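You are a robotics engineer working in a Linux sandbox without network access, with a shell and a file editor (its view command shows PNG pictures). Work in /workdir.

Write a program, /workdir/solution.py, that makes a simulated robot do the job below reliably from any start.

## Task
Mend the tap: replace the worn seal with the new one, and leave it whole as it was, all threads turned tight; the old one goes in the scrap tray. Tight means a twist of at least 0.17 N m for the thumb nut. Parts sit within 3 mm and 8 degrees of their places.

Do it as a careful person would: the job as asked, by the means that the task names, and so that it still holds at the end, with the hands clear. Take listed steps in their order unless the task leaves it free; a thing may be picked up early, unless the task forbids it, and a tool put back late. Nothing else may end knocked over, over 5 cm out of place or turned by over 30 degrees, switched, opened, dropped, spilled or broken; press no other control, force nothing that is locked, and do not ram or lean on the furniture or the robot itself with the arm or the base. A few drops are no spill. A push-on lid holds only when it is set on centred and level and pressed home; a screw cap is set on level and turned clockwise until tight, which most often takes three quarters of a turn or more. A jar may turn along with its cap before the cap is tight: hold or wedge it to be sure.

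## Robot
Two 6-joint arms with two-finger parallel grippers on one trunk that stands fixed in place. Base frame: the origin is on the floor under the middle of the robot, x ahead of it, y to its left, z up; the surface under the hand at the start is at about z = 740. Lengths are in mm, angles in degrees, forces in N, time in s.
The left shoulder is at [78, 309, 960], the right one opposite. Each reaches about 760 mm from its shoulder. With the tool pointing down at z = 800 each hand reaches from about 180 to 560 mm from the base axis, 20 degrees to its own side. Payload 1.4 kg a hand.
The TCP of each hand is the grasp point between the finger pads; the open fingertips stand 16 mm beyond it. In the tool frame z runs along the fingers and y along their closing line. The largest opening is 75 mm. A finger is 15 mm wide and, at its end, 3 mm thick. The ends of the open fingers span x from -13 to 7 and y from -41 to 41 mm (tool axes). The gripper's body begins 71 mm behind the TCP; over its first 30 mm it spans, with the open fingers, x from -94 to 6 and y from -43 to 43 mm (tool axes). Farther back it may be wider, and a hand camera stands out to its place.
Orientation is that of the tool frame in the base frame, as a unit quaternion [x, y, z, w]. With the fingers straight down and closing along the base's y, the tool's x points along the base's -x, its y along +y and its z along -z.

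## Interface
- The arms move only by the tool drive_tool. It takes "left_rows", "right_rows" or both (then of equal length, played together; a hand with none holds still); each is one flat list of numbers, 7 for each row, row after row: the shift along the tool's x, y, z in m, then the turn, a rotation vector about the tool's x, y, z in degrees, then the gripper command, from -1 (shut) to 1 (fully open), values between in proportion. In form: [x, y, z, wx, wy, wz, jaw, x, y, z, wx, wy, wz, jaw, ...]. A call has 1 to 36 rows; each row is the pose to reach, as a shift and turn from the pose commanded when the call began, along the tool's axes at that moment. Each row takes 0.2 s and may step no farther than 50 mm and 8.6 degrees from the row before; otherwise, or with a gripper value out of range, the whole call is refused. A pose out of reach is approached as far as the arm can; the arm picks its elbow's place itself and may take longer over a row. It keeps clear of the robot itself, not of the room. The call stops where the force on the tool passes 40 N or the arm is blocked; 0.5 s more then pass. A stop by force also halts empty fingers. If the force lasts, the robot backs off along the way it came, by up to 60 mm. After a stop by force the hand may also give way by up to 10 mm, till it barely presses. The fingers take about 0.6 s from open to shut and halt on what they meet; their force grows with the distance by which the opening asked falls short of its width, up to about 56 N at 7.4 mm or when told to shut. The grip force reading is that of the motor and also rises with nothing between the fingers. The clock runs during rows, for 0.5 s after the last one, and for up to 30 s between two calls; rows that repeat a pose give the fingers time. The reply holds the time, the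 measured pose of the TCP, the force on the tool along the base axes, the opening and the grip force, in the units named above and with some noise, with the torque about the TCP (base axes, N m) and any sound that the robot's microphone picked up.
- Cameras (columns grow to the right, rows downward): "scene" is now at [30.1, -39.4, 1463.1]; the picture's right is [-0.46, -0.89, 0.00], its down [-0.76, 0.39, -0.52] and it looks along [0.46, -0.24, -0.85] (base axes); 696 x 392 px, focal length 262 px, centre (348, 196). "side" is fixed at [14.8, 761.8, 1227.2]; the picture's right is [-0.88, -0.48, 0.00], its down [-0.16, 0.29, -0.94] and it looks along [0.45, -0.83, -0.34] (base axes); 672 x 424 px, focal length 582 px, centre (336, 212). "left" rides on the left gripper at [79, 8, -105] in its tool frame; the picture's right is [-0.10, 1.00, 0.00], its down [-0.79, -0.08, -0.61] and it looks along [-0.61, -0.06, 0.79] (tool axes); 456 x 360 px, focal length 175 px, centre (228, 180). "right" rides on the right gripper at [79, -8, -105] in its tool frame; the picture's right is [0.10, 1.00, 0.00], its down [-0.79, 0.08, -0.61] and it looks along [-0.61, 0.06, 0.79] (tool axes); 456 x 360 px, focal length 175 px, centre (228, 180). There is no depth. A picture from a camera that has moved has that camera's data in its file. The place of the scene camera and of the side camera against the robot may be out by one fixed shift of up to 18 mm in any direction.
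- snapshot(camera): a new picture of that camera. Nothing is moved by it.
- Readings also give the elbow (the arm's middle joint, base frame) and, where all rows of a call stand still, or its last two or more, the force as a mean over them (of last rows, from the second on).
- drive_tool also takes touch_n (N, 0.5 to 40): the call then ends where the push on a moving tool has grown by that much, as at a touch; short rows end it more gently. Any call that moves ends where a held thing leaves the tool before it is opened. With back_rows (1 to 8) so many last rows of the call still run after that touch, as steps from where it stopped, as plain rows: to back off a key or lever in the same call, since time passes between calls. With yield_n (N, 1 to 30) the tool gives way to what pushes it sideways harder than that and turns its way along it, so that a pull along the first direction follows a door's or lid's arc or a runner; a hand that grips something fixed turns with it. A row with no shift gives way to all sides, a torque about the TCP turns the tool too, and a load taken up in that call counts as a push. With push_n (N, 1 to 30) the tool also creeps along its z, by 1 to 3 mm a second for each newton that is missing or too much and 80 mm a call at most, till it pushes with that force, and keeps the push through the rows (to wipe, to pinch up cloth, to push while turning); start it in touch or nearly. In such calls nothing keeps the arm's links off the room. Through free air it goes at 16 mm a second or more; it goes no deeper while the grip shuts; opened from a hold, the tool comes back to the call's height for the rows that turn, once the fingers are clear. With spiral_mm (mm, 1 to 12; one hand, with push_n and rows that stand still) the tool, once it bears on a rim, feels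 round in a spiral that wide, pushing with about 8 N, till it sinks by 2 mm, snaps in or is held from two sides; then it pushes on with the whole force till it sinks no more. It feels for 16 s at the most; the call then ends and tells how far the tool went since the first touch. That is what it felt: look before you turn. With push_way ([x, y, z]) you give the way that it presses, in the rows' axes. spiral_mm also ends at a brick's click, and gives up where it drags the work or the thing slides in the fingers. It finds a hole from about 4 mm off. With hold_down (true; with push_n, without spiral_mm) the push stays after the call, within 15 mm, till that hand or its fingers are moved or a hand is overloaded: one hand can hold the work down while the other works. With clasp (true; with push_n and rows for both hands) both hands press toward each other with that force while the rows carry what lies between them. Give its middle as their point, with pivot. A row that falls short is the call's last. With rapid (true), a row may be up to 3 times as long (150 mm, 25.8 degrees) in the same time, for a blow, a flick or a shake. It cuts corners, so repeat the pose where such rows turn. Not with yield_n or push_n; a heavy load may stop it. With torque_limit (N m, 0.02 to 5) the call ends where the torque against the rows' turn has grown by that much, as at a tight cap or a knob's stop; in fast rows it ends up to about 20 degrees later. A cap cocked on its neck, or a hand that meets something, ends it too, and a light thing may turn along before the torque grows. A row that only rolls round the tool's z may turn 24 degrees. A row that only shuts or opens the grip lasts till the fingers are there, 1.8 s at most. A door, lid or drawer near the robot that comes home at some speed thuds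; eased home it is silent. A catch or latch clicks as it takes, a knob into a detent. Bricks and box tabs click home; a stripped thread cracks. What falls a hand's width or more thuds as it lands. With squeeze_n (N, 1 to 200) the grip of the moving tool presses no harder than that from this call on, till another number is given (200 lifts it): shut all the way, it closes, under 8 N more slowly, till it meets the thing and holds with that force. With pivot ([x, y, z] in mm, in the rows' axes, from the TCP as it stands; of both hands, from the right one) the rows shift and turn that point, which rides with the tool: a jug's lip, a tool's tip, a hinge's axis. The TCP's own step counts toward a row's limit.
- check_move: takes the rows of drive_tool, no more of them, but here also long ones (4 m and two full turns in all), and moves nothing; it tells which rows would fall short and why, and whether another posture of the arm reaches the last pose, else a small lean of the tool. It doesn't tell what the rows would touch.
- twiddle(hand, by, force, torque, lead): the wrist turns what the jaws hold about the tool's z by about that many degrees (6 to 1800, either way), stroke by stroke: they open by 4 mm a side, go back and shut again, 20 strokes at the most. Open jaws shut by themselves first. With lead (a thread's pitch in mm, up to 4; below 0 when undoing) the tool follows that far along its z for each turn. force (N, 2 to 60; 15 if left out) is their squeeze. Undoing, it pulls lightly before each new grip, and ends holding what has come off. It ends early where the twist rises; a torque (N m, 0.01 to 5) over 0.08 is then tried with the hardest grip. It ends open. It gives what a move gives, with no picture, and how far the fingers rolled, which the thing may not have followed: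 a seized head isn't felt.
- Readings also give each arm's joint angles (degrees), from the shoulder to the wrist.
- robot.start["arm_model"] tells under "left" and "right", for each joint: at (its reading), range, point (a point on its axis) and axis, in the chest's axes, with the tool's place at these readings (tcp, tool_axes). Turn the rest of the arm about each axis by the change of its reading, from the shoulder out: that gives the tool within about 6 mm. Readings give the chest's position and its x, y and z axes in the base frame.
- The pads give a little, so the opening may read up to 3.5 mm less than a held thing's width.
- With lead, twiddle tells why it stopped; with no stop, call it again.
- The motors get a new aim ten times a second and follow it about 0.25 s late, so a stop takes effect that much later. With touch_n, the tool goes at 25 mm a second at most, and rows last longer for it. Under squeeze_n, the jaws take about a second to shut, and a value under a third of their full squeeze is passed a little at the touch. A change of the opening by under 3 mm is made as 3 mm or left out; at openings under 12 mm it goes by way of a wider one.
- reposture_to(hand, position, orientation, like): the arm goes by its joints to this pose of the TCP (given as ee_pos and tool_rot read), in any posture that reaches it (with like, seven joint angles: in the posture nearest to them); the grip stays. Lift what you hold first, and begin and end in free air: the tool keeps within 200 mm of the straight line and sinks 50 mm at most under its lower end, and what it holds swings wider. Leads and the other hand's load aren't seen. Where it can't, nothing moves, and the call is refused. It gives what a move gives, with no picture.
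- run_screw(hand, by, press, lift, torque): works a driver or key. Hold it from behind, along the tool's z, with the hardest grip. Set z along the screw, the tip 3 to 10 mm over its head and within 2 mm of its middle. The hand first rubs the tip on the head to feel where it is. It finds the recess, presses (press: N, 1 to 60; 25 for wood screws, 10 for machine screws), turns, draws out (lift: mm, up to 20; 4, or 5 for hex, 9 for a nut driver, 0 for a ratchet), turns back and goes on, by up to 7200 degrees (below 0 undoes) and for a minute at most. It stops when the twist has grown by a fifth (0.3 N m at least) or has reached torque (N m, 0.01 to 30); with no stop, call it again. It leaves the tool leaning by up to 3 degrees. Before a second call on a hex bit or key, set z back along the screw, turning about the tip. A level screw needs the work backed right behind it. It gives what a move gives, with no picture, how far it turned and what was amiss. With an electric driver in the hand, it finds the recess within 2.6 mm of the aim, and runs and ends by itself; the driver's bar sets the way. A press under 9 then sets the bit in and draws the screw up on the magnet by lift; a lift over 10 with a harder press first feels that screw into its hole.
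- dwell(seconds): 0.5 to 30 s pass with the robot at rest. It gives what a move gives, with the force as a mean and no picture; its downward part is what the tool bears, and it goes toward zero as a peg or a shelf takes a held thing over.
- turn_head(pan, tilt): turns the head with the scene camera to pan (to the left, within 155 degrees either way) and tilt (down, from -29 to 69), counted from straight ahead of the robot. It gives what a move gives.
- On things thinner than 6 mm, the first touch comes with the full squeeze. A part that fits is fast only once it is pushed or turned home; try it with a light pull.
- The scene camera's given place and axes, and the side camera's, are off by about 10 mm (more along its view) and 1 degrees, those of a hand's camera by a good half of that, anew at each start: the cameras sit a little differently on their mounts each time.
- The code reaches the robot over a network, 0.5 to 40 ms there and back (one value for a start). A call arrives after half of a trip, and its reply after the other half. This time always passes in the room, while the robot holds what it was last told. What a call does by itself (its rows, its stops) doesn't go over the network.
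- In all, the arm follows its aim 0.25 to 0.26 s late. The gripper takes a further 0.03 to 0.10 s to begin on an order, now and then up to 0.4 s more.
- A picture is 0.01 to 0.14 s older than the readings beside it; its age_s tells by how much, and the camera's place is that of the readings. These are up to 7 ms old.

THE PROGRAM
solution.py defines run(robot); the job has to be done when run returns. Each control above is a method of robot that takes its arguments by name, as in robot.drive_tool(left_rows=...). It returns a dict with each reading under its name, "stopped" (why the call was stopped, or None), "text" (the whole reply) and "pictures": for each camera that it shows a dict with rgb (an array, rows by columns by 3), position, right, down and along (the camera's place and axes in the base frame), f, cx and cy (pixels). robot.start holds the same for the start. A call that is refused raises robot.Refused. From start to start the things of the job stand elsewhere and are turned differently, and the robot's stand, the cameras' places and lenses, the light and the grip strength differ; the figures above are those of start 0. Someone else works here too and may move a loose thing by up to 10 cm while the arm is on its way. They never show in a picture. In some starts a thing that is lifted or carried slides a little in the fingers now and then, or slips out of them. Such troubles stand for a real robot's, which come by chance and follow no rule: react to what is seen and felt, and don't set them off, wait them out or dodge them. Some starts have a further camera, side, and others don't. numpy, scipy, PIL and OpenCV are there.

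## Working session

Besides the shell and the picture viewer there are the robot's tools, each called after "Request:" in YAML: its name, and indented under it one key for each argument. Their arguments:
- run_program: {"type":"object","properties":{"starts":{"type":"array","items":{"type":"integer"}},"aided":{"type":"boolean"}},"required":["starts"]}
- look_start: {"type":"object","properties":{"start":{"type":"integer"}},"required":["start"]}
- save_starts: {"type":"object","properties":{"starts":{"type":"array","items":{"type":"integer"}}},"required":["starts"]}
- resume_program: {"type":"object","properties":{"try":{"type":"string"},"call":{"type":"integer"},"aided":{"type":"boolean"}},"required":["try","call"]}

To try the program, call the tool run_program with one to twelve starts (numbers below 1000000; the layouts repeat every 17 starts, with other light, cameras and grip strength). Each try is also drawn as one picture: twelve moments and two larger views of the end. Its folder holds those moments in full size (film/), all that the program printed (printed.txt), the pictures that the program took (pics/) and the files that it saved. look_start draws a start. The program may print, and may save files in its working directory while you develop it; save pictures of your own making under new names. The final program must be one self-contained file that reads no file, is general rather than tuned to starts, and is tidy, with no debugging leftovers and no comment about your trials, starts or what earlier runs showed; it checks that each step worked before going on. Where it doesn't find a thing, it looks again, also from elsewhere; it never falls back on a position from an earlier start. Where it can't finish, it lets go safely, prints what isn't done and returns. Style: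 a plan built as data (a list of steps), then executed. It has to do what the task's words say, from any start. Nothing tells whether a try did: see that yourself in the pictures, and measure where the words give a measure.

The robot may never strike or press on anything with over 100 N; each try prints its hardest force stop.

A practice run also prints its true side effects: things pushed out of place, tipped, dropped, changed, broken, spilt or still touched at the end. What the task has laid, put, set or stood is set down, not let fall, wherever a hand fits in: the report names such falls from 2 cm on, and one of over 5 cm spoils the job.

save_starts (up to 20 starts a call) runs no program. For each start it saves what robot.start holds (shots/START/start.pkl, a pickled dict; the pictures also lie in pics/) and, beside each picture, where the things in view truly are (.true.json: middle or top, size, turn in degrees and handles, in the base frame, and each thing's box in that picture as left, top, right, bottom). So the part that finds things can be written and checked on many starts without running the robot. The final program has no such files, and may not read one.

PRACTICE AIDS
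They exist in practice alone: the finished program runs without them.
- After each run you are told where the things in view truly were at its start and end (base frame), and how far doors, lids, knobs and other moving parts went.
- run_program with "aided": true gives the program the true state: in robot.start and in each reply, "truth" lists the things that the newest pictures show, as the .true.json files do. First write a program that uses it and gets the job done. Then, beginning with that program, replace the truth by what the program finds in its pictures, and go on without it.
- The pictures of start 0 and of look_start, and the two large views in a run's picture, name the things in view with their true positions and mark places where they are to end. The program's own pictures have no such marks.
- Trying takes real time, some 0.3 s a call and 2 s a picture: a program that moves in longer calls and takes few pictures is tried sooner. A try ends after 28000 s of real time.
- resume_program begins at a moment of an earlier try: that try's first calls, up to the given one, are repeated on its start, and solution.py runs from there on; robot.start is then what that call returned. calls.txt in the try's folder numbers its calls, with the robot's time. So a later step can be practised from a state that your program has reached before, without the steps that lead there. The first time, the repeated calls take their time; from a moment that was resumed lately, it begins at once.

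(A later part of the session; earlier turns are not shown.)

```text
                                                                                                                                                                                                                                                                                                                                                                                                                                                                                                                                                                                                                                                                                                                                                                                                                                                                                                                                                                                                                                                                                                                                                                                                                                                                                                                                                                                                                                                                                                                                                                                                                                                                                                                                                                                                                                                                                                                                                                                                                                                                                                                                                                                                                                                                                                                                                                                                                           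                                                                                                                                                                       .

start 135: the program ran to its end; ended at 1543 s after 632 calls; force stops 0; side effects: none; picture: runs/028_start135/film.png
truly, at the start (base frame, mm): new seal middle [453.0, 295.0, 758.0], turned 57.0 degrees; valve body middle [416.0, 84.0, 819.0], turned -90.0 degrees; nozzle flange middle [422.0, 100.0, 865.0], turned -90.0 degrees; thumb nut middle [422.0, 146.0, 853.0], turned -90.0 degrees; thumb nut middle [422.0, 54.0, 853.0], turned -90.0 degrees; tap scrap top [422.0, -165.0, 756.0], turned -90.0 degrees; tap stand middle [422.0, 100.0, 804.0], turned -90.0 degrees; scrap tray middle [422.0, -165.0, 766.0], turned -90.0 degrees; green parts board middle [422.0, 100.0, 746.0], turned -90.0 degrees
truly, at the end (base frame, mm): new seal middle [420.0, 101.0, 804.0], turned -17.0 degrees; valve body middle [414.0, 85.0, 819.0], turned -88.0 degrees; nozzle flange middle [424.0, 108.0, 876.0], turned -89.0 degrees; thumb nut middle [330.0, 279.0, 760.0], turned 14.0 degrees; thumb nut middle [334.0, -80.0, 760.0], turned -128.0 degrees; worn seal middle [425.0, -165.0, 762.0], turned -132.0 degrees; tap scrap top [422.0, -165.0, 756.0], turned -90.0 degrees; scrap tray middle [422.0, -165.0, 766.0], turned -90.0 degrees; tap stand middle [420.0, 101.0, 804.0], turned -88.0 degrees; green parts board middle [422.0, 100.0, 746.0], turned -90.0 degrees
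                                                                                                                                                                                                                                                                                                                                                                                                                                                                                                                                                                                                                                                                                                                                                                                                                                                                                                                                                                                                                                                                                                                                                                                                                                                                                                                                                                                                                                                                                                                                                                                                                                                                                                                                                                                                                                                                                                                                                                                                                                                                                                                                                                                                                                                                                                                                                                                                                                                                                                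                                                                                                  .

start 136: the program ran to its end; ended at 1141 s after 533 calls; force stops 0; side effects: tap seat worn was dropped, not set down; picture: runs/028_start136/film.png
truly, at the start (base frame, mm): new seal middle [360.0, 120.0, 758.0], turned 81.0 degrees; valve body middle [466.0, -66.0, 819.0], turned -90.0 degrees; nozzle flange middle [472.0, -50.0, 865.0], turned -90.0 degrees; thumb nut middle [472.0, -4.0, 853.0], turned -90.0 degrees; thumb nut middle [472.0, -96.0, 853.0], turned -90.0 degrees; tap scrap top [472.0, -315.0, 756.0], turned -90.0 degrees; scrap tray middle [472.0, -315.0, 766.0], turned -90.0 degrees; tap stand middle [472.0, -50.0, 804.0], turned -90.0 degrees; green parts board middle [472.0, -50.0, 746.0], turned -90.0 degrees
truly, at the end (base frame, mm): new seal middle [472.0, -50.0, 804.0], turned 116.0 degrees; valve body middle [467.0, -65.0, 819.0], turned -90.0 degrees; nozzle flange middle [524.0, -161.0, 793.0], turned -98.0 degrees; thumb nut middle [427.0, 129.0, 760.0], turned -37.0 degrees; thumb nut middle [379.0, -229.0, 760.0], turned -153.0 degrees; worn seal middle [472.0, -314.0, 762.0], turned -168.0 degrees; tap scrap top [472.0, -315.0, 756.0], turned -90.0 degrees; scrap tray middle [472.0, -315.0, 766.0], turned -90.0 degrees; blue work t-shirt middle [655.0, 517.0, 784.0], its own corners (two of the hem, then the upper outer ends) [[750.0, 527.0, 745.0], [645.0, 498.0, 742.0], [735.0, 647.0, 752.0], [725.0, 458.0, 741.0]], the middle of its top edge [544.0, 550.0, 745.0], 12% lying open; tap stand middle [472.0, -50.0, 804.0], turned -90.0 degrees
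                                                                                                                                                                                                                                                                                                                                                                                                                                                                                                                                                                                                                                                                                                                                                                                                                                                                                                                                                                                                                                                                                                                                                                                                                                                                                                                                                                                                                                                                                                                                                                                                                                                                                                                                                                                                                                                                                                                                                                                                                                                                                                                                                                                                                                                                                                                                                                                                                                                                                                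                                                                                                  .

start 137: the program ran to its end; ended at 839 s after 439 calls; force stops 0; side effects: none; picture: runs/028_start137/film.png
truly, at the start (base frame, mm): new seal middle [377.0, 297.0, 758.0], turned 131.0 degrees; valve body middle [466.0, 84.0, 819.0], turned -90.0 degrees; nozzle flange middle [472.0, 100.0, 865.0], turned -90.0 degrees; thumb nut middle [472.0, 146.0, 853.0], turned -90.0 degrees; thumb nut middle [472.0, 54.0, 853.0], turned -90.0 degrees; tap scrap top [472.0, -165.0, 756.0], turned -90.0 degrees; tap stand middle [472.0, 100.0, 804.0], turned -90.0 degrees; green parts board middle [472.0, 100.0, 746.0], turned -90.0 degrees; scrap tray middle [472.0, -165.0, 766.0], turned -90.0 degrees
truly, at the end (base frame, mm): new seal middle [471.0, 101.0, 804.0], turned 67.0 degrees; valve body middle [466.0, 84.0, 819.0], turned -89.0 degrees; nozzle flange middle [471.0, 100.0, 865.0], turned -90.0 degrees; thumb nut middle [411.0, 235.0, 760.0], turned -22.0 degrees; thumb nut middle [385.0, -77.0, 760.0], turned -134.0 degrees; worn seal middle [477.0, -164.0, 762.0], turned -131.0 degrees; tap scrap top [474.0, -164.0, 756.0], turned -90.0 degrees; tap stand middle [471.0, 101.0, 804.0], turned -89.0 degrees; green parts board middle [472.0, 100.0, 746.0], turned -90.0 degrees; tap leaflet middle [747.0, 106.0, 873.0], turned -93.0 degrees; scrap tray middle [474.0, -164.0, 766.0], turned -90.0 degrees
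                                                                                                                                                                                                                                                                                                                                                                                                                                                                                                                                                                                                                                                                                                                                                                                                                                                                                                                                                                                                                                                                                                                                                                                                                                                                                                                                                                                                                                                                                                                                                                                                                                                                                                                                                                                                                                                                                                                                                                                                                                                                                                                                                                                                                                                                                                                                                                                                                                                                                                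                                                                                                  .

start 138: the program ran to its end; ended at 886 s after 460 calls; force stops 0; side effects: none; picture: runs/028_start138/film.png
truly, at the start (base frame, mm): new seal middle [510.0, 184.0, 758.0], turned 136.0 degrees; valve body middle [467.0, -66.0, 819.0], turned -90.0 degrees; nozzle flange middle [472.0, -50.0, 865.0], turned -90.0 degrees; thumb nut middle [472.0, -4.0, 853.0], turned -90.0 degrees; thumb nut middle [472.0, -96.0, 853.0], turned -90.0 degrees; tap scrap top [472.0, -315.0, 756.0], turned -90.0 degrees; tap stand middle [472.0, -50.0, 804.0], turned -90.0 degrees; scrap tray middle [472.0, -315.0, 766.0], turned -90.0 degrees; green parts board middle [472.0, -50.0, 746.0], turned -90.0 degrees; blue work t-shirt middle [655.0, 518.0, 784.0], its own corners (two of the hem, then the upper outer ends) [[749.0, 527.0, 745.0], [644.0, 499.0, 742.0], [735.0, 647.0, 752.0], [724.0, 458.0, 741.0]], the middle of its top edge [544.0, 550.0, 745.0], 12% lying open
truly, at the end (base frame, mm): new seal middle [472.0, -50.0, 804.0], turned 5.0 degrees; valve body middle [466.0, -66.0, 819.0], turned -90.0 degrees; nozzle flange middle [472.0, -50.0, 866.0], turned -90.0 degrees; thumb nut middle [381.0, 133.0, 760.0], turned -45.0 degrees; thumb nut middle [381.0, -229.0, 760.0], turned -149.0 degrees; worn seal middle [474.0, -315.0, 762.0], turned -146.0 degrees; tap scrap top [472.0, -315.0, 756.0], turned -90.0 degrees; tap stand middle [472.0, -50.0, 804.0], turned -90.0 degrees; green parts board middle [472.0, -50.0, 746.0], turned -90.0 degrees; scrap tray middle [472.0, -315.0, 766.0], turned -90.0 degrees; tap leaflet middle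 [781.0, -145.0, 873.0], turned -109.0 degrees; blue work t-shirt middle [655.0, 518.0, 784.0], its own corners (two of the hem, then the upper outer ends) [[749.0, 527.0, 745.0], [644.0, 499.0, 742.0], [735.0, 647.0, 752.0], [724.0, 458.0, 741.0]], the middle of its top edge [544.0, 550.0, 745.0], 12% lying open
                                                                                                                                                                                                                                                                                                                                                                                                                                                                                                                                                                                                                                                                                                                                                                                                                                                                                                                                                                                                                                                                                                                                                                                                                                                                                                                                                                                                                                                                                                                                                                                                                                                                                                                                                                                                                                                                                                                                                                                                                                                                                                                                                                     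                                                                                                                                                                                                                                                                                                                                                                                                                             .

start 139: the program ran to its end; ended at 1162 s after 533 calls; force stops 0; side effects: none; picture: runs/028_start139/film.png
truly, at the start (base frame, mm): new seal middle [543.0, 260.0, 758.0], turned -7.0 degrees; valve body middle [466.0, 34.0, 819.0], turned -90.0 degrees; nozzle flange middle [472.0, 50.0, 865.0], turned -90.0 degrees; thumb nut middle [472.0, 96.0, 853.0], turned -90.0 degrees; thumb nut middle [472.0, 4.0, 853.0], turned -90.0 degrees; tap scrap top [472.0, -215.0, 756.0], turned -90.0 degrees; scrap tray middle [472.0, -215.0, 766.0], turned -90.0 degrees; tap stand middle [472.0, 50.0, 804.0], turned -90.0 degrees; green parts board middle [472.0, 50.0, 746.0], turned -90.0 degrees
truly, at the end (base frame, mm): new seal middle [471.0, 51.0, 804.0], turned -64.0 degrees; valve body middle [465.0, 35.0, 819.0], turned -89.0 degrees; nozzle flange middle [563.0, 214.0, 768.0], turned 29.0 degrees; thumb nut middle [380.0, 232.0, 760.0], turned -28.0 degrees; thumb nut middle [381.0, -131.0, 760.0], turned -135.0 degrees; worn seal middle [475.0, -215.0, 762.0], turned -150.0 degrees; tap scrap top [472.0, -215.0, 756.0], turned -90.0 degrees; scrap tray middle [472.0, -215.0, 766.0], turned -90.0 degrees; tap stand middle [470.0, 51.0, 804.0], turned -89.0 degrees
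                                                                                                                                                                                                                                                                                                                                                                                                                                                                                                                                                                                                                                                                                                                                                                                                                                                                                                                                                                                                                                                                                                                                                                                                                                                                                                                                                                                                                                                                                                                                                                                                                                                                                                                                                                                                                                                                                                                                                                                                                                                                                                                                                                                                                                                                                                                                                                                                                                                                                                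                                                                                                  .

start 140: the program ran to its end; ended at 1337 s after 567 calls; force stops 0; side effects: none; picture: runs/028_start140/film.png
truly, at the start (base frame, mm): new seal middle [496.0, 292.0, 758.0], turned -136.0 degrees; valve body middle [466.0, 84.0, 819.0], turned -90.0 degrees; nozzle flange middle [472.0, 100.0, 865.0], turned -90.0 degrees; thumb nut middle [472.0, 146.0, 853.0], turned -90.0 degrees; thumb nut middle [472.0, 54.0, 853.0], turned -90.0 degrees; tap scrap top [472.0, -165.0, 756.0], turned -90.0 degrees; tap stand middle [472.0, 100.0, 804.0], turned -90.0 degrees; green parts board middle [472.0, 100.0, 746.0], turned -90.0 degrees; scrap tray middle [472.0, -165.0, 766.0], turned -90.0 degrees
truly, at the end (base frame, mm): new seal middle [471.0, 101.0, 804.0], turned 121.0 degrees; valve body middle [465.0, 83.0, 822.0], turned -61.0 degrees; nozzle flange middle [546.0, 370.0, 781.0], turned -90.0 degrees; thumb nut middle [380.0, 279.0, 760.0], turned -19.0 degrees; thumb nut middle [383.0, -75.0, 760.0], turned -124.0 degrees; worn seal middle [474.0, -166.0, 762.0], turned -126.0 degrees; tap scrap top [472.0, -165.0, 756.0], turned -90.0 degrees; scrap tray middle [472.0, -165.0, 766.0], turned -90.0 degrees; tap stand middle [470.0, 101.0, 804.0], turned -89.0 degrees; green parts board middle [472.0, 100.0, 746.0], turned -90.0 degrees
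                                                                                                                                                                                                                                                                                                                                                                                                                                                                                                                                                                                                                                                                                                                                                                                                                                                                                                                                                                                                                                                                                                                                                                                                                                                                                                                                                                                                                                                                                                                                                                                                                                                                                                                                                                                                                                                                                                                                                                                                                                                                                                                                                                                                                                                                                                                                                                                                                                                                                                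                                                                                                  .
```

```bash
cd /workdir; for d in runs/028_start*; do echo "== $(basename $d)"; grep -n -E "WANT|FORCED|FOUND|^(survey|unscrew|take off|scrap|retrieve|mount|screw|stand clear|clearing|Not done|\w*Error|Trouble|Lost)" $d/printed.txt | cut -c1-150 | head -24; done
```

```text
== 028_start129
15:WANT ['scrap worn seal', 'mount body']
222:unscrew the right nut: the right nut is not where it was
321:[212 492s] FOUND right nut [ -88.08 -162.64    0.  ] lean 0 None true-est [2.1 5.6 0. ] yaw 15 tilt 0
336:unscrew the right nut: the fingers do not get round the right nut
435:[244 574s] FOUND right nut [ -87.6  -158.21    0.  ] lean 0 None true-est [1.6 1.2 0. ] yaw 15 tilt 0
451:unscrew the right nut: the fingers do not get round the right nut
541:[277 656s] FOUND right nut [ -87.39 -157.35    0.  ] lean 0 None true-est [2.4 0.4 0. ] yaw 15 tilt 0
557:unscrew the right nut: the fingers do not get round the right nut
643:[310 739s] FOUND right nut [ -87.31 -156.96    0.  ] lean 0 None true-est [1.3 1.  0. ] yaw 16 tilt 0
659:unscrew the right nut: the fingers do not get round the right nut
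758:[343 818s] FOUND right nut [ -87.33 -156.91    0.  ] lean 0 None true-est [ 1.3 -0.1  0. ] yaw 16 tilt 0
774:unscrew the right nut: the fingers do not get round the right nut
777:Not done unscrew right nut
== 028_start130
12:WANT ['take_off body', 'mount body']
295:   FORCED DROP at row 6
296:take off the body: the left hand was stopped: forced drop
389:take off the body: the body is nowhere to be seen
482:take off the body: the body is nowhere to be seen
574:take off the body: the body is nowhere to be seen
665:take off the body: the body is nowhere to be seen
759:take off the body: the body is nowhere to be seen
762:Not done take_off body
== 028_start131
15:WANT ['scrap worn seal', 'mount body']
304:   FORCED DROP at row 2
305:scrap the worn seal: the right hand was stopped: forced drop
311:[273 555s] FOUND worn seal [-2.08  1.56 46.89] lean 0 stand true-est [0.1 0.4 0.1] yaw 3 tilt 2
424:   FORCED DROP at row 14
425:mount the body: the left hand was stopped: forced drop
455:[384 736s] FOUND body [109.64  32.69   0.  ] lean 0 None true-est [-19.4 -25.5   0. ] yaw -36 tilt 180
585:mount the body: the body jams
708:mount the body: the body jams
804:mount the body: the body jams
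929:mount the body: the body jams
1026:mount the body: the body jams
1057:Not done mount body
== 028_start132
12:WANT ['take_off body', 'mount flange']
269:   FORCED DROP at row 11
271:take off the body: the left hand was stopped: forced drop
428:take off the body: the body is nowhere to be seen
553:take off the body: the body is nowhere to be seen
703:take off the body: the body is nowhere to be seen
865:take off the body: the body is nowhere to be seen
1040:take off the body: the body is nowhere to be seen
1043:Not done take_off body
== 028_start133
12:WANT ['scrap worn seal', 'mount flange']
314:   FORCED DROP at row 10
316:scrap the worn seal: the right hand was stopped: forced drop
371:[291 592s] FOUND worn seal [  23.75 -145.69    0.  ] lean 0 None true-est [-0.8  0.7  0. ] yaw -35 tilt 0
385:scrap the worn seal: the worn seal is not where it was
432:[305 634s] FOUND worn seal [  23.84 -145.24    0.  ] lean 0 None true-est [-0.8  0.2  0. ] yaw -35 tilt 0
447:scrap the worn seal: the worn seal is not where it was
502:[320 674s] FOUND worn seal [  23.95 -145.04    0.  ] lean 0 None true-est [-0.9  0.   0. ] yaw -35 tilt 0
512:scrap the worn seal: the worn seal is not where it was
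572:[334 714s] FOUND worn seal [  23.84 -144.8    -0.  ] lean 0 None true-est [-0.8 -0.2  0. ] yaw -35 tilt 0
586:scrap the worn seal: the worn seal is not where it was
645:[348 754s] FOUND worn seal [  23.83 -144.69    0.  ] lean 0 None true-est [-0.8 -0.3  0. ] yaw -35 tilt 0
654:scrap the worn seal: the worn seal is not where it was
657:Not done scrap worn seal
== 028_start134
12:WANT ['take_off body', 'mount flange']
264:   FORCED DROP at row 10
266:take off the body: the left hand was stopped: forced drop
314:[253 527s] FOUND body [ 21.59 144.2    0.  ] lean 0 None true-est [-2.1  2.1  6. ] yaw 58 tilt 16
412:mount the body: the body is not where it was
447:[335 681s] FOUND body [ 21.3 144.5   0. ] lean 0 None true-est [-1.8  1.8  6. ] yaw 58 tilt 16
454:mount the body: the body is not where it was
519:[360 768s] FOUND body [ 21.52 144.22   0.  ] lean 0 None true-est [-2.   2.1  6. ] yaw 58 tilt 16
526:mount the body: the body is not where it was
557:[373 810s] FOUND body [ 21.5  143.93   0.  ] lean 0 None true-est [-2.   2.3  6. ] yaw 58 tilt 16
564:mount the body: the body is not where it was
600:[386 853s] FOUND body [ 21.43 143.94   0.  ] lean 0 None true-est [-1.9  2.3  6. ] yaw 58 tilt 16
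607:mount the body: the body is not where it was
804:mount the body: the body is nowhere to be seen
807:Not done mount body
== 028_start135
15:WANT ['take_off body', 'mount flange']
270:   FORCED DROP at row 15
272:take off the body: the left hand was stopped: forced drop
310:[256 524s] FOUND body [ 12.89 127.05   0.  ] lean 0 None true-est [-0.9 -0.2  4. ] yaw 65 tilt 8
412:mount the body: the body is not where it was
449:[351 681s] FOUND body [ 12.97 129.13   0.  ] lean 0 None true-est [-1.2 -2.4  4. ] yaw 65 tilt 8
463:mount the body: the body is not where it was
501:[369 729s] FOUND body [ 13.12 128.38  -0.  ] lean 0 None true-est [-1.2 -1.6  4. ] yaw 65 tilt 8
578:   FORCED DROP at row 20
579:mount the flange: the left hand was stopped: forced drop
689:[463 951s] FOUND flange [   6.39 -258.09    3.86] lean 0 tray true-est [ -7.4 270.1 101.1] yaw 2 tilt 0
702:mount the flange: the flange is not where it was
856:mount the flange: the flange is nowhere to be seen
891:[540 1224s] FOUND flange [   5.97 -257.24    3.86] lean 0 tray true-est [ -4.  265.2  91.1] yaw 1 tilt 17
898:mount the flange: the flange is not where it was
1067:mount the flange: the flange is nowhere to be seen
1127:[627 1522s] FOUND flange [   2.49 -257.34    3.84] lean 0 tray true-est [ -0.5 265.3  91.2] yaw 1 tilt 17
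1134:mount the flange: the flange is not where it was
1137:Not done mount flange
== 028_start136
15:WANT ['scrap worn seal', 'mount flange']
241:take off the flange: the right hand was stopped: stopped in row 9 (right hand): the held thing left the tool; the commanded pose is now the measur
294:[243 527s] FOUND flange [  57.37 -107.47    0.  ] lean 0 None true-est [-5.4 -2.5 12. ] yaw -8 tilt 12
350:   FORCED DROP at row 20
352:scrap the worn seal: the right hand was stopped: forced drop
359:[295 640s] FOUND worn seal [   0.74 -265.85    3.8 ] lean 0 tray true-est [-0.7  1.8  0.2] yaw -78 tilt 0
418:mount the new seal: the new seal is not where it was
445:[348 722s] FOUND new seal [-1.   -0.97 48.  ] lean 0 None true-est [ 1.  1. -1.] yaw 192 tilt 1
561:mount the flange: the flange is not where it was
600:[462 900s] FOUND flange [  57.21 -108.25    0.  ] lean 0 None true-est [-5.2 -2.8 12. ] yaw -8 tilt 12
612:mount the flange: the flange is not where it was
655:[478 950s] FOUND flange [  57.5  -107.94    0.  ] lean 0 None true-est [-5.5 -3.1 12. ] yaw -8 tilt 12
669:mount the flange: the flange is not where it was
708:[494 1004s] FOUND flange [  57.73 -108.26    0.  ] lean 0 None true-est [-5.7 -2.7 12. ] yaw -8 tilt 12
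722:mount the flange: the flange is not where it was
762:[511 1059s] FOUND flange [  53.72 -107.71    0.  ] lean 0 None true-est [-1.7 -3.3 12. ] yaw -8 tilt 12
771:mount the flange: the flange is not where it was
810:[525 1109s] FOUND flange [  57.62 -108.41    0.  ] lean 0 None true-est [-5.6 -2.6 12. ] yaw -8 tilt 12
822:mount the flange: the flange is not where it was
825:Not done mount flange
== 028_start137
15:WANT ['scrap worn seal', 'mount new seal']
311:   FORCED DROP at row 4
312:scrap the worn seal: the right hand was stopped: forced drop
366:[290 599s] FOUND worn seal [ 4.15 -3.69 48.  ] lean 0 None true-est [-1.1 -0.3  1. ] yaw 1 tilt 9
441:   FORCED DROP at row 19
442:mount the new seal: the left hand was stopped: forced drop
474:[356 730s] FOUND new seal [-0.79  0.43 46.46] lean 0 stand true-est [-1.2  1.6  0.5] yaw 157 tilt 5
== 028_start138
12:WANT ['scrap worn seal', 'mount new seal']
305:   FORCED DROP at row 3
306:scrap the worn seal: the right hand was stopped: forced drop
362:[269 565s] FOUND worn seal [  0.06 -19.29  48.  ] lean 0 None true-est [-1.1  0.3  1. ] yaw 5 tilt 9
431:   FORCED DROP at row 13
432:mount the new seal: the left hand was stopped: forced drop
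519:[338 706s] FOUND new seal [109.68  14.38   0.  ] lean 0 None true-est [-1.7 -0.4  0. ] yaw 75 tilt 180
== 028_start139
12:WANT ['scrap worn seal', 'mount flange']
322:   FORCED DROP at row 7
323:scrap the worn seal: the right hand was stopped: forced drop
359:[303 615s] FOUND worn seal [ 127.06 -119.92    0.  ] lean 0 None true-est [-2.1  0.9  0. ] yaw -49 tilt 180
515:   FORCED DROP at row 9
516:mount the flange: the left hand was stopped: forced drop
554:[451 839s] FOUND flange [ 77.44 188.79  25.67] lean 106 None true-est [-0.  -0.4 -1.7] yaw 119 tilt 106
563:mount the flange: the flange is out of reach
632:[475 918s] FOUND flange [ 76.95 188.75  25.67] lean 106 None true-est [ 0.5 -0.4 -1.7] yaw 119 tilt 106
641:mount the flange: the flange is out of reach
710:[499 1003s] FOUND flange [ 76.86 188.57  25.67] lean 106 None true-est [ 0.6 -0.2 -1.7] yaw 119 tilt 106
719:mount the flange: the flange is out of reach
786:[521 1085s] FOUND flange [ 76.56 188.28  25.67] lean 106 None true-est [ 0.9  0.1 -1.7] yaw 119 tilt 106
795:mount the flange: the flange is out of reach
834:[531 1132s] FOUND flange [ 77.   189.19  25.67] lean 106 None true-est [ 0.4 -0.9 -1.7] yaw 119 tilt 106
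843:mount the flange: the flange is out of reach
846:Not done mount flange
== 028_start140
12:WANT ['scrap worn seal', 'mount body']
306:   FORCED DROP at row 10
308:scrap the worn seal: the right hand was stopped: forced drop
358:[278 582s] FOUND worn seal [  29.89 -114.68    0.  ] lean 0 None true-est [-0.9  1.7  0. ] yaw -17 tilt 0
493:   FORCED DROP at row 16
494:mount the body: the left hand was stopped: forced drop
579:mount the body: the body is nowhere to be seen
668:mount the body: the body is nowhere to be seen
754:mount the body: the body is nowhere to be seen
842:mount the body: the body is nowhere to be seen
928:mount the body: the body is nowhere to be seen
931:Not done mount body
```

```bash
cd /workdir && sed -n 1,16p runs/028_start129/printed.txt | cut -c1-190; sed -n 190,224p runs/028_start129/printed.txt | cut -c1-190; echo ...; sed -n 315,340p runs/028_start129/printed.txt | cut -c1-190
```

```text
[0 0s] ===== 0 survey None real 0
[4 4s] overview [529.96  81.12 741.03] [1.41 2.07 0.54]
[4 4s] SEARCH find stand (array([-1.6, -0.9, -0. ]), 'lean', 0, 'to', 0) 0.93 
[4 4s] SEARCH find tray (array([  -1.9, -266.6,    0. ]), 'lean', 0, 'to', 0) 0.73 true-est [ 1.9  1.6 -0. ] yaw 0 tilt 0
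[4 4s] SEARCH find new seal (array([-75.9, 223. ,   0. ]), 'lean', 0, 'to', 0) 0.78 true-est [ 2.9 -0.   0. ] yaw 66 tilt 0
[5 10s]    move r [-100. -190.  100.] miss [-0.2  0.  -0.8 -0.   0.2 -0.1] F [-8.8 -4.5  0.1] load 0.0 q3 86
[6 10s] mount [ 0.97 -3.17  0.52  0.16 -0.1  -0.16] 0.49
[7 10s] look#2 r jump [-11.7  17.4   9.3] b0.85/93 s0.97/225 f0.83/63 l0.93/56 r0.00/0 stand [-0.8 -0.3  0.1]
[8 13s]    move r [ -75. -160.   70.] miss [-0.1 -0.5 -0.5 -0.1 -0.1 -0.1] F [-8.8 -4.4  0.7] load 0.0 q3 78
[9 13s] mount [-4.32 -0.11  9.78  0.11 -0.08 -0.13] 0.46
[10 13s] look#4 r jump [ 6.9  3.8 -8.7] b0.45/78 s0.89/242 b0.86/78 s0.97/232 f0.72/95 l0.92/60 r0.00/0 stand [-0.5  0.8  0.2]
[11 17s]    move r [ -60. -220.   70.] miss [-2.8 -2.6 -4.1 -0.2  0.8  0.1] F [ 8.6  2.8 -1.5] load 0.0 q3 84
[12 17s] mount [-4.12 -0.13  9.33  0.12 -0.14 -0.12] 0.55
[13 17s] look#6 r jump [0.1 0.9 0.7] b0.95/75 s0.91/230 f0.80/79 l0.00/0 r1.00/61 stand [-0.2  1.2  0.2]
WANT ['scrap worn seal', 'mount body']
[14 20s]    move r [ -63. -222.   87.] miss [-1.   0.   0.3  0.1  0.1  0.1] F [-2.1 -0.3 -3.7] load 0.0 q3 82
[180 419s]    move r [ -6. -46. 124.] miss [  0.1   0.2 -10.4   0.1  -0.4   0.5] F [ -7.3  -1.9 -18.3] load 5.0 q3 60
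[181 421s]    move r [ -6. -46. 109.] miss [-0.2  0.1  1.2 -0.1 -0.1  0.4] F [-4.3 -1.7  2.9] load 0.0 q3 60
[182 423s]    back [ 0.3 -0.2  0.  -0.2  0.1  0. ] 33.7 0.0 Tz 0.15 z 99.2 yaw -8
[183 426s]    stroke [-6.   1.8 -0.7 -0.2  0.4  0.8] 22.2 52.3 Tz -0.13 z 99.2 yaw 82
[184 428s]    move r [ -6. -45. 126.] miss [ -0.7   0.  -12.7  -0.1  -0.1   0.6] F [-11.4  -1.9 -13.5] load 0.4 q3 60
[185 429s]    move r [ -6. -45. 126.] miss [ -0.2   0.1 -11.6  -0.   -0.3   0.6] F [-12.3  -3.3 -16.1] load 2.5 q3 60
[186 431s]    move r [ -6. -45. 126.] miss [ -0.1   0.3 -10.7  -0.   -0.4   0.6] F [-10.   -3.  -20.5] load 5.0 q3 60
[187 432s]    move r [ -6. -45. 111.] miss [-0.5  0.9  1.5  0.  -0.1  0.4] F [6.5 1.6 6. ] load 0.0 q3 60
[188 435s]    back [-0.5 -0.3  0.5  0.   0.   0.2] 34.0 0.1 Tz 0.11 z 99.2 yaw -8
[189 438s]    stroke [-5.2  1.6  0.9  0.1  1.4  0.2] 22.6 51.5 Tz -0.11 z 99.2 yaw 82
[190 440s]    move r [ -5. -45. 128.] miss [ 4.5  3.8  9.   1.  -1.2  0.3] F [ 6.8  2.9 -1.7] load 0.4 q3 56
[191 440s] look#27 r jump [ 6.9 -4.7 -0.3] b0.94/95 s0.60/196 b0.94/94 s0.66/179 b0.94/94 s0.74/204 f0.88/135 stand [-1.8 -2.1 -0.1]
[191 440s]    right nut [ 11.4 -47.3 122. ] [ 1.3 -0.8 -0.1] moved [-0.2  0.  -0. ] score 0.01 true-est [-6.2  5.5  0. ] yaw 73 tilt 3
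[191 440s]    right nut [ 11.4 -47.6 120.8] [ 1.1 -0.8 -0.1] moved [-0.2 -0.3 -1.1] score 0.24 true-est [-6.3  5.8  1.2] yaw 73 tilt 3
[191 440s]    right nut [ 11.2 -48.7 121. ] [ 0.4 -0.7 -0.1] moved [-0.3 -1.4 -1. ] score 0.27 true-est [-6.1  6.8  1. ] yaw 73 tilt 3
[192 448s]    move r [ -91. -175.   88.] miss [ 4.5  2.7  3.5  0.6 -0.7 -0.3] F [ 0.9 -0.1  2.6] load 0.4 q3 127
[193 448s] look#28 r jump [-4.8  1.2  2.5] b0.86/122 s0.85/329 f0.78/144 stand [-1.2 -6.3 -0.3]
[193 448s]    right nut [ -90.1 -175.3   79.9] [  2.3   0.3 -57.3] moved [-0.1  0.2 -0. ] score -0.19 true-est [-1.8 19.6  0.1] yaw 15 tilt 4
[193 448s]    right nut [ -90.2 -175.7   78.4] [  2.6  -0.  -57.3] moved [-0.1 -0.2 -1.5] score 0.25 true-est [-1.7 20.   1.6] yaw 15 tilt 4
[193 448s]    right nut [ -90.5 -175.8   78.4] [  3.3  -0.6 -57.4] moved [-0.4 -0.2 -1.5] score 0.19 true-est [-1.3 20.1  1.6] yaw 15 tilt 4
[194 452s]    move r [ -91. -175.   34.] miss [ 0.4  0.3 -0.1  0.   0.1  0.3] F [0.7 0.4 3.7] load 0.4 q3 129
[195 452s] look#29 r jump [ 0.7 -0.4 -4. ] b0.84/119 s0.68/274 b0.87/116 s0.69/274 b0.87/116 s0.75/274 f0.80/40 stand [-1.5 -6.7 -0.3]
[195 452s]    right nut [ -89.  -180.    15.8] [ -0.3   0.1 -57.3] moved [-0.1  0.2 -0. ] score -0.36 true-est [-1.  19.9  0.2] yaw 16 tilt 2
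[195 452s]    right nut [ -89.4 -180.1   14.6] [ -0.2   0.1 -57.3] moved [-0.4 -0.  -1.2] score 0.27 true-est [-0.7 20.1  1.4] yaw 16 tilt 2
[195 452s]    right nut [ -90.4 -180.9   19. ] [ -1.9   1.3 -57.2] moved [-1.5 -0.7  3.2] score 0.33 true-est [ 0.2 20.7 -3. ] yaw 16 tilt 2
[196 456s]    move r [ -91. -175.   19.] miss [ 1.1  0.6  1.1 -0.  -0.1  0.1] F [0.4 0.3 4.4] load 0.4 q3 129
[197 458s]    move r [ -91. -175.   12.] miss [ 3.8  2.   5.5  0.5 -0.9 -0.1] F [-0.6 -0.6  7.5] load 0.0 q3 129
[198 460s]    move r [ -91. -175.   12.] miss [ 3.4  1.7  4.9  0.5 -0.8 -0.2] F [-3.3 -1.1 10.1] load -2.0 q3 129
[200 461s]    grip 42 41.4 0.0 shift [0.  1.5 0.7]
[201 463s]    move r [ -88. -172.   37.] miss [ 2.5  1.5  3.8  0.4 -0.7  0.1] F [-0.3  0.1 -4.4] load 0.0 q3 129
[202 463s] look#30 r jump [ 1.2  2.2 -0.7] b0.93/103 s0.62/282 b0.93/104 s0.64/281 b0.93/104 s0.65/281 f0.75/32 stand [-1.7 -6.8 -0.3]
[202 463s]    right nut [ -85.5 -180.6   -0. ] [ -0.    0.  -57.7] moved [ 0.9 -2.4 -0. ] score 0.31 true-est [-0.5 23.6  0. ] yaw 15 tilt 0
unscrew the right nut: the right nut is not where it was
[203 468s]    move r [ -84. -168.  170.] miss [ 2.3  1.3  5.1  0.5 -0.9  0.1] F [ 0.7 -1.3 -5.1] load 0.0 q3 117
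[204 473s]    move r [ -86. -178.   83.] miss [-1.4  2.5 -0.5  0.1  0.5  0.6] F [-10.1  -3.9  -0.1] load 0.0 q3 75
...
[212 492s]    right nut [ -97.6 -168.7   12.1] [-31.4  86.   31.4] moved [-1.  -0.7 -0. ] score 0.51 true-est [ 5.5  6.6 -4.1] yaw 15 tilt 0
[212 492s]    right nut [ -96.7 -168.    12.2] [-31.5  85.9  31.5] moved [-0.1 -0.   0. ] score 0.61 true-est [ 4.6  5.8 -4.2] yaw 15 tilt 0
[212 492s]    right nut [ -87.  -161.9   16. ] [  0. 180.  -0.] moved [ 0.5 -1.9 -0. ] score 0.45 true-est [1.  4.9 0. ] yaw 15 tilt 0
[212 492s]    right nut [ -87.5 -161.6   15.9] [ -0. 180.  -0.] moved [ 0.  -1.7 -0.1] score 0.44 true-est [1.5 4.6 0.1] yaw 15 tilt 0
[212 492s]    right nut [ -87.7 -161.6   16. ] [   0. -180.    0.] moved [-0.2 -1.6  0. ] score 0.5 true-est [ 1.7  4.6 -0. ] yaw 15 tilt 0
[212 492s]    right nut [ -87.5 -160.    16. ] [ -0. 180.   0.] moved [ 0. -0. -0.] score 0.52 true-est [1.5 3.  0. ] yaw 15 tilt 0
[212 492s] FOUND right nut [ -88.08 -162.64    0.  ] lean 0 None true-est [2.1 5.6 0. ] yaw 15 tilt 0
[212 492s] RECOVERED the right nut is not where it was
[212 492s] PLAN right nut ('right', 'yaw', 26, 'tilt', 20, 'goal', array([ -90., -180.,    0.]), -2, 'hand yaw', 24)
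[213 525s]    move r [ -88. -163.   85.] miss [-0.6  0.9  1.2  0.4  0.  -0.3] F [ 5.7  1.1 -0.7] load 0.0 q3 98
[214 525s] look#35 r jump [-1.3  0.7 -1.2] b0.99/136 s0.94/242 f0.00/0 stand [-1.  -0.6 -0.1]
[214 525s]    right nut [ -87.8 -159.6    0.1] [-0.  0.  0.] moved [0.3 3.1 0.1] score 0.9 true-est [ 1.8  2.6 -0.1] yaw 15 tilt 0
[214 525s]    right nut [ -87.8 -159.3   -0. ] [-0.  0.  0.] moved [ 0.3  3.4 -0. ] score 0.93 true-est [1.8 2.3 0. ] yaw 15 tilt 0
[215 528s]    move r [ -88. -159.   30.] miss [-0.4 -1.1  0.1 -0.2 -0.1 -0.3] F [ 1.  -0.4  3.8] load 0.0 q3 102
[216 528s] look#36 r jump [ 0.6 -0.4 -1.9] b0.75/100 s0.97/146 f0.00/0 stand [-1.  -0.3 -0.1]
[216 528s]    right nut [ -87.6 -159.1    0.1] [ 0. -0.  0.] moved [0.1 0.1 0.1] score 0.97 true-est [ 1.6  2.1 -0.1] yaw 15 tilt 0
[217 530s]    move r [ -88. -159.   17.] miss [-0.  -1.4  4.  -0.2  0.2 -0.2] F [ 2.1 -0.8  6.7] load 0.0 q3 102
[218 530s] look#37 r jump [ 0.3  0.1 -1.2] b0.88/76 s0.97/131 f0.00/0 stand [-1.  -0.2 -0. ]
[218 530s]    right nut [ -87.6 -159.     0.2] [0. 0. 0.] moved [-0.   0.1  0.1] score 0.98 true-est [ 1.6  2.  -0.2] yaw 15 tilt 0
[224 537s]    settle False 6 from [-1.4 -2.3  2.9] to [-2.  -1.4  2.1 -0.2  1.1 -0.1]
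[234 548s]    settle False 10 from [-0.3 -0.5  5.9] to [ 0.3 -0.2  5.9 -0.2  1.1 -0.1]
unscrew the right nut: the fingers do not get round the right nut
[235 552s]    move r [ -87. -159.  179.] miss [-1.4 -0.8 -0.8  0.  -0.1  0.1] F [-1.3 -0.9 -4.6] load 0.0 q3 83
[236 556s]    move r [ -88. -159.   83.] miss [-0.5 -1.2 -0.9  0.1  0.1 -0.1] F [-8.5 -4.3 -0.1] load 0.0 q3 75
[237 556s] look#38 r jump [0.4 0.2 3.6] b0.99/117 s0.95/109 f0.00/0 r0.00/0 stand [-0.8  0.6 -0. ]
[237 556s]    tray [  -0.7 -266.5   -0.5] [ 0.   0.1 -0.2] moved [ 1.3  0.1 -0.5] score 0.89 true-est [0.7 1.5 0.5] yaw 0 tilt 0
```

```bash
cd /workdir && cat dev/show.py; cat dev/pm.py; cat src/c_vision.py
```

```text
# show.py run cols scale crop overlay(0/1) idx...
from load import *
log = getlog(sys.argv[1]); cols = int(sys.argv[2]); scale = int(sys.argv[3]); crop = tuple(map(int, sys.argv[4].split(','))); ov = int(sys.argv[5])
if len(sys.argv) == 6: print([(i, e['n'], e['tag']) for i, e in enumerate(log)])
else: grid([draw(topic(e), overlay(e) if ov else [], scale, crop, f"{i} n{e['n']} {e['tag']}", flip=e['side'] != 'scene') for i in map(int, sys.argv[6:]) for e in [log[i]]], cols)
# pm.py run_dir cols scale x0,y0,x1,y1 names... : montage of the program's own pictures
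import sys, glob, cv2, numpy as np
d, cols, s, box = sys.argv[1], int(sys.argv[2]), float(sys.argv[3]), list(map(int, sys.argv[4].split(',')))
ims = []
for n in sys.argv[5:]:
    im = cv2.imread(glob.glob(f'/workdir/runs/{d}/pics/{n}_*.png')[0])[box[1]:box[3], box[0]:box[2]]
    im = np.ascontiguousarray(cv2.resize(im, None, fx=s, fy=s, interpolation=cv2.INTER_CUBIC)[::-1, ::-1]); cv2.putText(im, n, (4, 16), 0, 0.6, (0, 255, 255), 2); ims.append(im)
while len(ims) % cols: ims.append(ims[0] * 0)
cv2.imwrite('/workdir/pics/m.png', np.vstack([np.hstack(ims[i:i + cols]) for i in range(0, len(ims), cols)]))
# ---------------------------------------------------------------- pictures

# Weights of red, green and blue that fall from the inside of an outline to its outside.
CUES = {'green': (-0.5, 1, -0.5), 'on green': (0.5, -1, 0.5), 'red': (1, -0.7, -0.3), 'brass': (0.8, 0.1, -0.9),
        'light': (0.4, 0.3, 0.3), 'dark': (-0.4, -0.3, -0.3)}


class Picture:
    def __init__(self, data):
        self.rgb = np.asarray(data['rgb'])
        self.image = self.rgb.astype(np.float32)
        self.focal = float(data['f'])
        self.centre = np.array([data['cx'], data['cy']], float) - 0.5
        axes = np.column_stack([data['right'], data['down'], data['along']])
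        self.read = pose(data['position'], Rotation.from_matrix(axes).as_matrix())
        self.size = np.array(self.rgb.shape[1::-1])
        self.score = 0.0  # how well the board and the stand have been made out in it

    def project(self, P):
        return self.focal * P[..., :2] / np.maximum(P[..., 2:], 1e-3) + self.centre

    def ray(self, uv):
        uv = np.asarray(uv, float)
        return np.concatenate([(uv - self.centre) / self.focal, np.ones(uv.shape[:-1] + (1,))], -1)

    def shows(self, P, margin=3):
        uv = self.project(P)
        return (P[..., 2] > 25) & (uv > margin).all(-1) & (uv < self.size - 1 - margin).all(-1)

    def grain(self):
        """For each of eight directions, how clear an edge across it lies within two pixels (0 to 1)."""
        smooth = cv2.GaussianBlur(self.image, (0, 0), 0.8)
        gx, gy = (cv2.Sobel(smooth, -1, *order, scale=1 / 8) for order in ((1, 0), (0, 1)))
        light = np.sqrt(np.maximum(smooth.mean(2), 25) / 100)
        across = np.array([norm(gx * np.cos(a) + gy * np.sin(a)) for a in np.arange(8) * np.pi / 8], np.float32)
        clear = np.minimum(across / (12 * light), 1) * (across / (across.max(0) + 0.1)) ** 6
        return np.array([cv2.GaussianBlur(cv2.dilate(layer, np.ones((3, 3))), (0, 0), 1) for layer in clear])

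    def sample(self, uv):
        uv = uv.astype(np.float32)
        return cv2.remap(self.image, uv[..., 0], uv[..., 1], cv2.INTER_CUBIC, borderMode=cv2.BORDER_REPLICATE)


def unhidden(P, groups, margin):
    """Which points of the camera's frame no solid hides; groups holds (solids, pose in the camera's frame)."""
    free = np.ones(len(P), bool)
    for solids, T in groups:
        back = inv(T)
        local = apply(back, P)
        for solid in solids:
            if not solid.hollow:
                free[free] = ~solid.hides(back[:3, 3], local[free], margin)
    return free


def outline(pic, solids, T, others=()):
    """The edge points that a thing at T in the camera's frame shows, with their outward normals in the picture."""
    eye = inv(T)[:3, 3]
    points, tangents, middles, cues = [], [], [], []
    for solid in solids:
        front = (solid.normals @ eye > solid.offsets)[solid.faces]
        for chosen, cue in ((front[:, 0] != front[:, 1], solid.cue), (front.all(1) & solid.sharp, solid.crease)):
            if cue:
                points.append(solid.points[chosen])
                tangents.append(solid.tangents[chosen])
                middles.append(np.tile(solid.middle, (chosen.sum(), 1)))
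                cues += [cue] * chosen.sum()
    points = np.vstack(points)
    P = apply(T, points)
    seen = pic.shows(P)
    seen[seen] = unhidden(P[seen], [(solids, T)], -0.3)
    seen[seen] = unhidden(P[seen], others, 0.8)
    planes = np.cross(P, np.vstack(tangents) @ T[:3, :3].T)
    planes *= -np.sign((planes * apply(T, np.vstack(middles))).sum(1))[:, None]
    edges = dict(point=points, uv=pic.project(P), cue=np.array(cues),
                 normal=planes[:, :2] / np.maximum(norm(planes[:, :2]), 1e-9)[:, None])
    return {key: value[seen] for key, value in edges.items()}


def nearest_edges(pic, edges, reach):
    """How far along each normal the likeliest edge lies, in pixels, and how clear it is (0 to 1)."""
    t = np.arange(-reach - 2, reach + 2.01, 0.5)
    line = edges['uv'][:, None] + edges['normal'][:, None] * t[:, None]
    along = (edges['normal'][:, ::-1] * (1, -1))[:, None]
    profile = sum(pic.sample(line + k * along) for k in (-1, 0, 1)) / 3
    fall = -2 * gaussian_filter1d(profile, 1.3, axis=1, order=1)
    strength = norm(fall) / 1.7
    for cue, weights in CUES.items():
        strength[edges['cue'] == cue] = fall[edges['cue'] == cue] @ weights
    strength = strength[:, 3:-3] / np.sqrt(np.maximum(profile.mean((1, 2)), 25) / 100)[:, None]
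    t, mid = t[4:-4], strength[:, 1:-1]
    peak = (mid >= strength[:, :-2]) & (mid > strength[:, 2:]) & (mid > 2)
    merit = np.where(peak, np.sqrt(np.abs(mid)) * np.exp(-0.5 * (t / (0.8 * reach)) ** 2), 0)
    best, rows = merit.argmax(1), np.arange(len(merit))
    a, b, c = (strength[rows, best + k] for k in range(3))
    found = merit.max(1) > 0
    offset = t[best] + 0.25 * (a - c) / np.minimum(a - 2 * b + c, -1e-6)
    return np.where(found, offset, 0), np.where(found, np.minimum(b / 8, 1), 0)


def sensitivity(pic, P, normals, about):
    """How far each edge point moves along its normal for a nudge about a point."""
    g = np.c_[normals, -(normals * P[:, :2]).sum(1) / P[:, 2]] * (pic.focal / P[:, 2:])
    return np.c_[g, np.radians(np.cross(P - about, g))]


class Fit:
    """The pose of a thing in a camera's frame, from its edges and from a guess with the covariance spread.

    Nudges are taken about the thing's origin. score is the share of its visible edges that were found.
    """

    def __init__(self, pic, solids, guess, spread, others=(), start=np.zeros(6)):
        self.T, self.score, self.gain = nudge(guess, start), 0.0, np.zeros((6, 6))
        edges = outline(pic, solids, self.T, others)
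        self.count = len(edges['uv'])
        if self.count < 8:
            return
        J = sensitivity(pic, apply(guess, edges['point']), edges['normal'], guess[:3, 3])
        doubt = (1.2 if start.any() else 3) * np.sqrt(np.percentile((J @ spread * J).sum(1), 80))
        belief = np.linalg.inv(spread)
        for reach in [r for r in (30, 22, 16, 11, 8, 6, 4) if r < doubt] + [3, 3, 2, 2]:
            edges = outline(pic, solids, self.T, others)
            coloured = edges['cue'] != 'any'
            if reach > 5 and coloured.sum() > 20:
                edges = {key: value[coloured] for key, value in edges.items()}
            if len(edges['uv']) < 8:
                self.score = 0.0
                return
            offset, clear = nearest_edges(pic, edges, reach)
            goal = edges['uv'] + edges['normal'] * offset[:, None]
            for scale in reach * np.array([0.5, 0.35, 0.25, 0.25]):
                P = apply(self.T, edges['point'])
                miss = ((goal - pic.project(P)) * edges['normal']).sum(1)
                J = sensitivity(pic, P, edges['normal'], self.T[:3, 3])
                weight = 0.25 * clear / (scale * (1 + (miss / scale) ** 2)) ** 2
                self.gain = J.T @ (J * weight[:, None])
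                pull = J.T @ (weight * miss) + belief @ gap(guess, self.T)
                self.T = nudge(self.T, np.linalg.solve(self.gain + belief, pull))
            self.score = np.mean((clear > 0.3) & (np.abs(miss) < 0.8))
            self.count = len(miss)


def best_fit(pic, solids, guess, spread, others=()):
    """The best of the fits that begin at the guess and round it, since a fit may halt at the wrong edges."""
    best = Fit(pic, solids, guess, spread, others)
    variances, axes = np.linalg.eigh(spread[:3, :3])
    for variance, axis, far in [(v, a, far) for v, a in zip(variances, axes.T) for far in (1.5, -1.5) if v > 1]:
        if best.score < 0.88:
            fit = Fit(pic, solids, guess, spread, others, far * spread[:, :3] @ axis / np.sqrt(variance))
            best = fit if fit.score > best.score + 0.02 and fit.count > 0.7 * best.count else best
    return best


def sweep(pic, solids, view, T, reach, others):
    """Slide a thing on the board round T till its edges best meet the picture's; gives the merit and the pose."""
    edges = outline(pic, solids, view @ T, others)
    if len(edges['uv']) < 20:
        return 0.0, T
    step = 2 * norm((view @ T)[:3, 3]) / pic.focal
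    shifts = np.array(list(itertools.product(*[np.arange(-reach, reach + step, step)] * 2, [0])))
    few = slice(None, None, len(edges['uv']) // 120 + 1)
    uv = pic.project(apply(view @ T, edges['point'][few]) + (shifts @ view[:3, :3].T)[:, None])
    u, v = np.clip(np.rint(uv), 0, pic.size - 1).astype(int).T
    directions = np.rint(np.arctan2(*edges['normal'][few].T[::-1]) * 8 / np.pi).astype(int) % 8
    merits = pic.grain[directions[:, None], v, u].mean(0)
    return merits.max(), pose(shifts[merits.argmax()]) @ T


def unevenness(pic, rings, others):
    """By what share the brightness changes across rings of points in the camera's frame, where they are seen."""
    P = rings.reshape(-1, 3)
    seen = (pic.shows(P) & unhidden(P, others, 1.5)).reshape(len(rings), -1).all(0)
    light = np.log(np.maximum(pic.sample(pic.project(rings))[..., 0], 0) + 10)
    return np.percentile(np.ptp(light, axis=0)[seen], 75) if seen.sum() >= 8 else 0.0


def uncovered(pic, groups):
    """Which pixels lie well clear of these groups of solids."""
    mask = np.zeros(pic.size[::-1], np.uint8)
    for solids, T in groups:
        for P in (apply(T, solid.corners) for solid in solids):
            if P[:, 2].min() > 10:
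                cv2.fillConvexPoly(mask, cv2.convexHull(np.int32(16 * pic.project(P))), 1, shift=4)
    return cv2.dilate(mask, np.ones((5, 5))) == 0


def greenness(rgb):
    return np.log((np.maximum(rgb[..., 1], 0) + 6) / (np.maximum(rgb[..., 0], 0) + 6))


def brassy(rgb):
    red, green, blue = np.moveaxis(rgb + 6, -1, 0)
    return (red > 1.88 * blue) & (green > 0.52 * red)


class Blot:
    """Something unknown in a picture, at these pixels; area is about its size in square mm."""

    def __init__(self, pic, view, middle, pixels):
        camera = inv(view)
        self.eye, self.ray = camera[:3, 3], camera[:3, :3] @ pic.ray(middle)
        self.area = pixels * (apply(view, self.point(10))[2] / pic.focal) ** 2

    def point(self, z):
        """The point at the height z that is seen in its middle."""
        return self.eye + self.ray * (z - self.eye[2]) / min(self.ray[2], -0.01)


def spread_of(sigmas, axes):
    """The covariance of a nudge with these errors along and about the given axes."""
    return both(axes) @ np.diag(np.square(sigmas)) @ both(axes).T
```

```bash
cd /workdir/dev && cat load.py; python3 show.py 028_start129 3 2 0,0,456,360 1 | cut -c1-400; grep -h "mount \[" ../runs/02[58]_start*/printed.txt | awk '{print $NF}' | sort -n | tr '\n' ' '
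```

```text
import glob, pickle, sys, os
exec(''.join(open(f).read() for f in sorted(glob.glob('/workdir/src/[a-z]_*.py'))))
from PIL import Image
np.set_printoptions(suppress=True, linewidth=200, precision=2)
def getlog(n):
    n, _, k = str(n).partition('_')
    return pickle.load(open(glob.glob(f'/workdir/runs/{int(n):03d}_' + (f'start{k}' if k else '*') + '/log.pkl')[0], 'rb'))
def topic(e):
    p = Picture(dict(rgb=e['rgb'], f=e['focal'], cx=e['centre'][0] + .5, cy=e['centre'][1] + .5, position=e['read'][:3, 3], right=e['read'][:3, 0], down=e['read'][:3, 1], along=e['read'][:3, 2]))
    return p
def draw(pic, es, scale=3, crop=None, label='', flip=True, gain=1.0):
    im = cv2.resize(np.clip(pic.rgb * gain, 0, 255).astype(np.uint8), None, fx=scale, fy=scale, interpolation=cv2.INTER_CUBIC)
    for e, col in zip(es, [(255, 0, 255), (0, 255, 255), (255, 255, 0), (255, 128, 0), (0, 0, 255)] * 3):
        for u in e['uv']:
            x, y = np.rint((u + .5) * scale - .5).astype(int); k = 2 if scale > 2 else 1; im[max(y, 0):y + k, max(x, 0):x + k] = col
    if crop: im = im[crop[1] * scale:crop[3] * scale, crop[0] * scale:crop[2] * scale]
    im = np.ascontiguousarray(im[::-1, ::-1] if flip else im)
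    cv2.putText(im, label, (4, 14), cv2.FONT_HERSHEY_SIMPLEX, 0.5, (255, 255, 0), 1)
    return im
def grid(ims, cols, out='/workdir/pics/m.png'):
    ims = list(ims)
    while len(ims) % cols: ims.append(np.zeros_like(ims[0]))
    Image.fromarray(np.vstack([np.hstack(ims[i:i + cols]) for i in range(0, len(ims), cols)])).save(out)
def solids_of(k): return KINDS['nut' if 'nut' in k else k].solids
def overlay(e):
    pic = topic(e); v = e['view']
    G = [(BOARD, v)] + [(solids_of(k), v @ T) for k, T in e['parts'].items() if T is not None] + [(fingers(o), v @ T) for T, o in e['hands'].values()]
    return [outline(pic, g[0], g[1], [h for h in G if h is not g]) for g in G]
0.46 0.49 0.55 0.69 0.73 0.73 0.74 0.75 0.75 0.76 0.76 0.76 0.77 0.78 0.79 0.8 0.81 0.81 0.81 0.82 0.82 0.83 0.83 0.83 0.83 0.84 0.84 0.84 0.84 0.84 0.85 0.86 0.86 0.86 0.86 0.86 0.87 0.87 0.87 0.88 0.88 0.88 0.88 0.89 0.89 0.9 0.91 0.91 0.91 0.91 0.91 0.91 0.92 0.92 0.93 0.93 0.93 0.93 0.93 0.93 0.93 0.94 0.94 0.94 0.94 0.94 0.94 0.94 0.95 0.95 0.95 0.95 0.95 0.95 0.95 0.95 0.95 0.95 0.95 0.95 0.95 0.95 0.95 0.96 0.96 0.96 0.96 0.97 0.97 0.97 0.97 0.97 0.97 0.98 0.98 0.98 0.98 0.98 0.99 0.99 0.99 0.99 0.99 1.0 1.0 Traceback (most recent call last):
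  File "/workdir/dev/show.py", line 3, in <module>
    log = getlog(sys.argv[1]); cols = int(sys.argv[2]); scale = int(sys.argv[3]); crop = tuple(map(int, sys.argv[4].split(','))); ov = int(sys.argv[5])
  File "/workdir/dev/load.py", line 7, in getlog
    return pickle.load(open(glob.glob(f'/workdir/runs/{int(n):03d}_' + (f'start{k}' if k else '*') + '/log.pkl')[0], 'rb'))
                            ~~~~~~~~~~~~~~~~~~~~~~~~~~~~~~~~~~~~~~~~~~~~~~~~~~~~~~~~~~~~~~~~~~~~~~~~~~~~~~~~~~~~^^^
IndexError: list index out of range
```

```bash
cd /workdir/dev && python3 show.py 28_129 2 2 0,0,456,360 1 1 3 5 7
```

```text
(no output)
```

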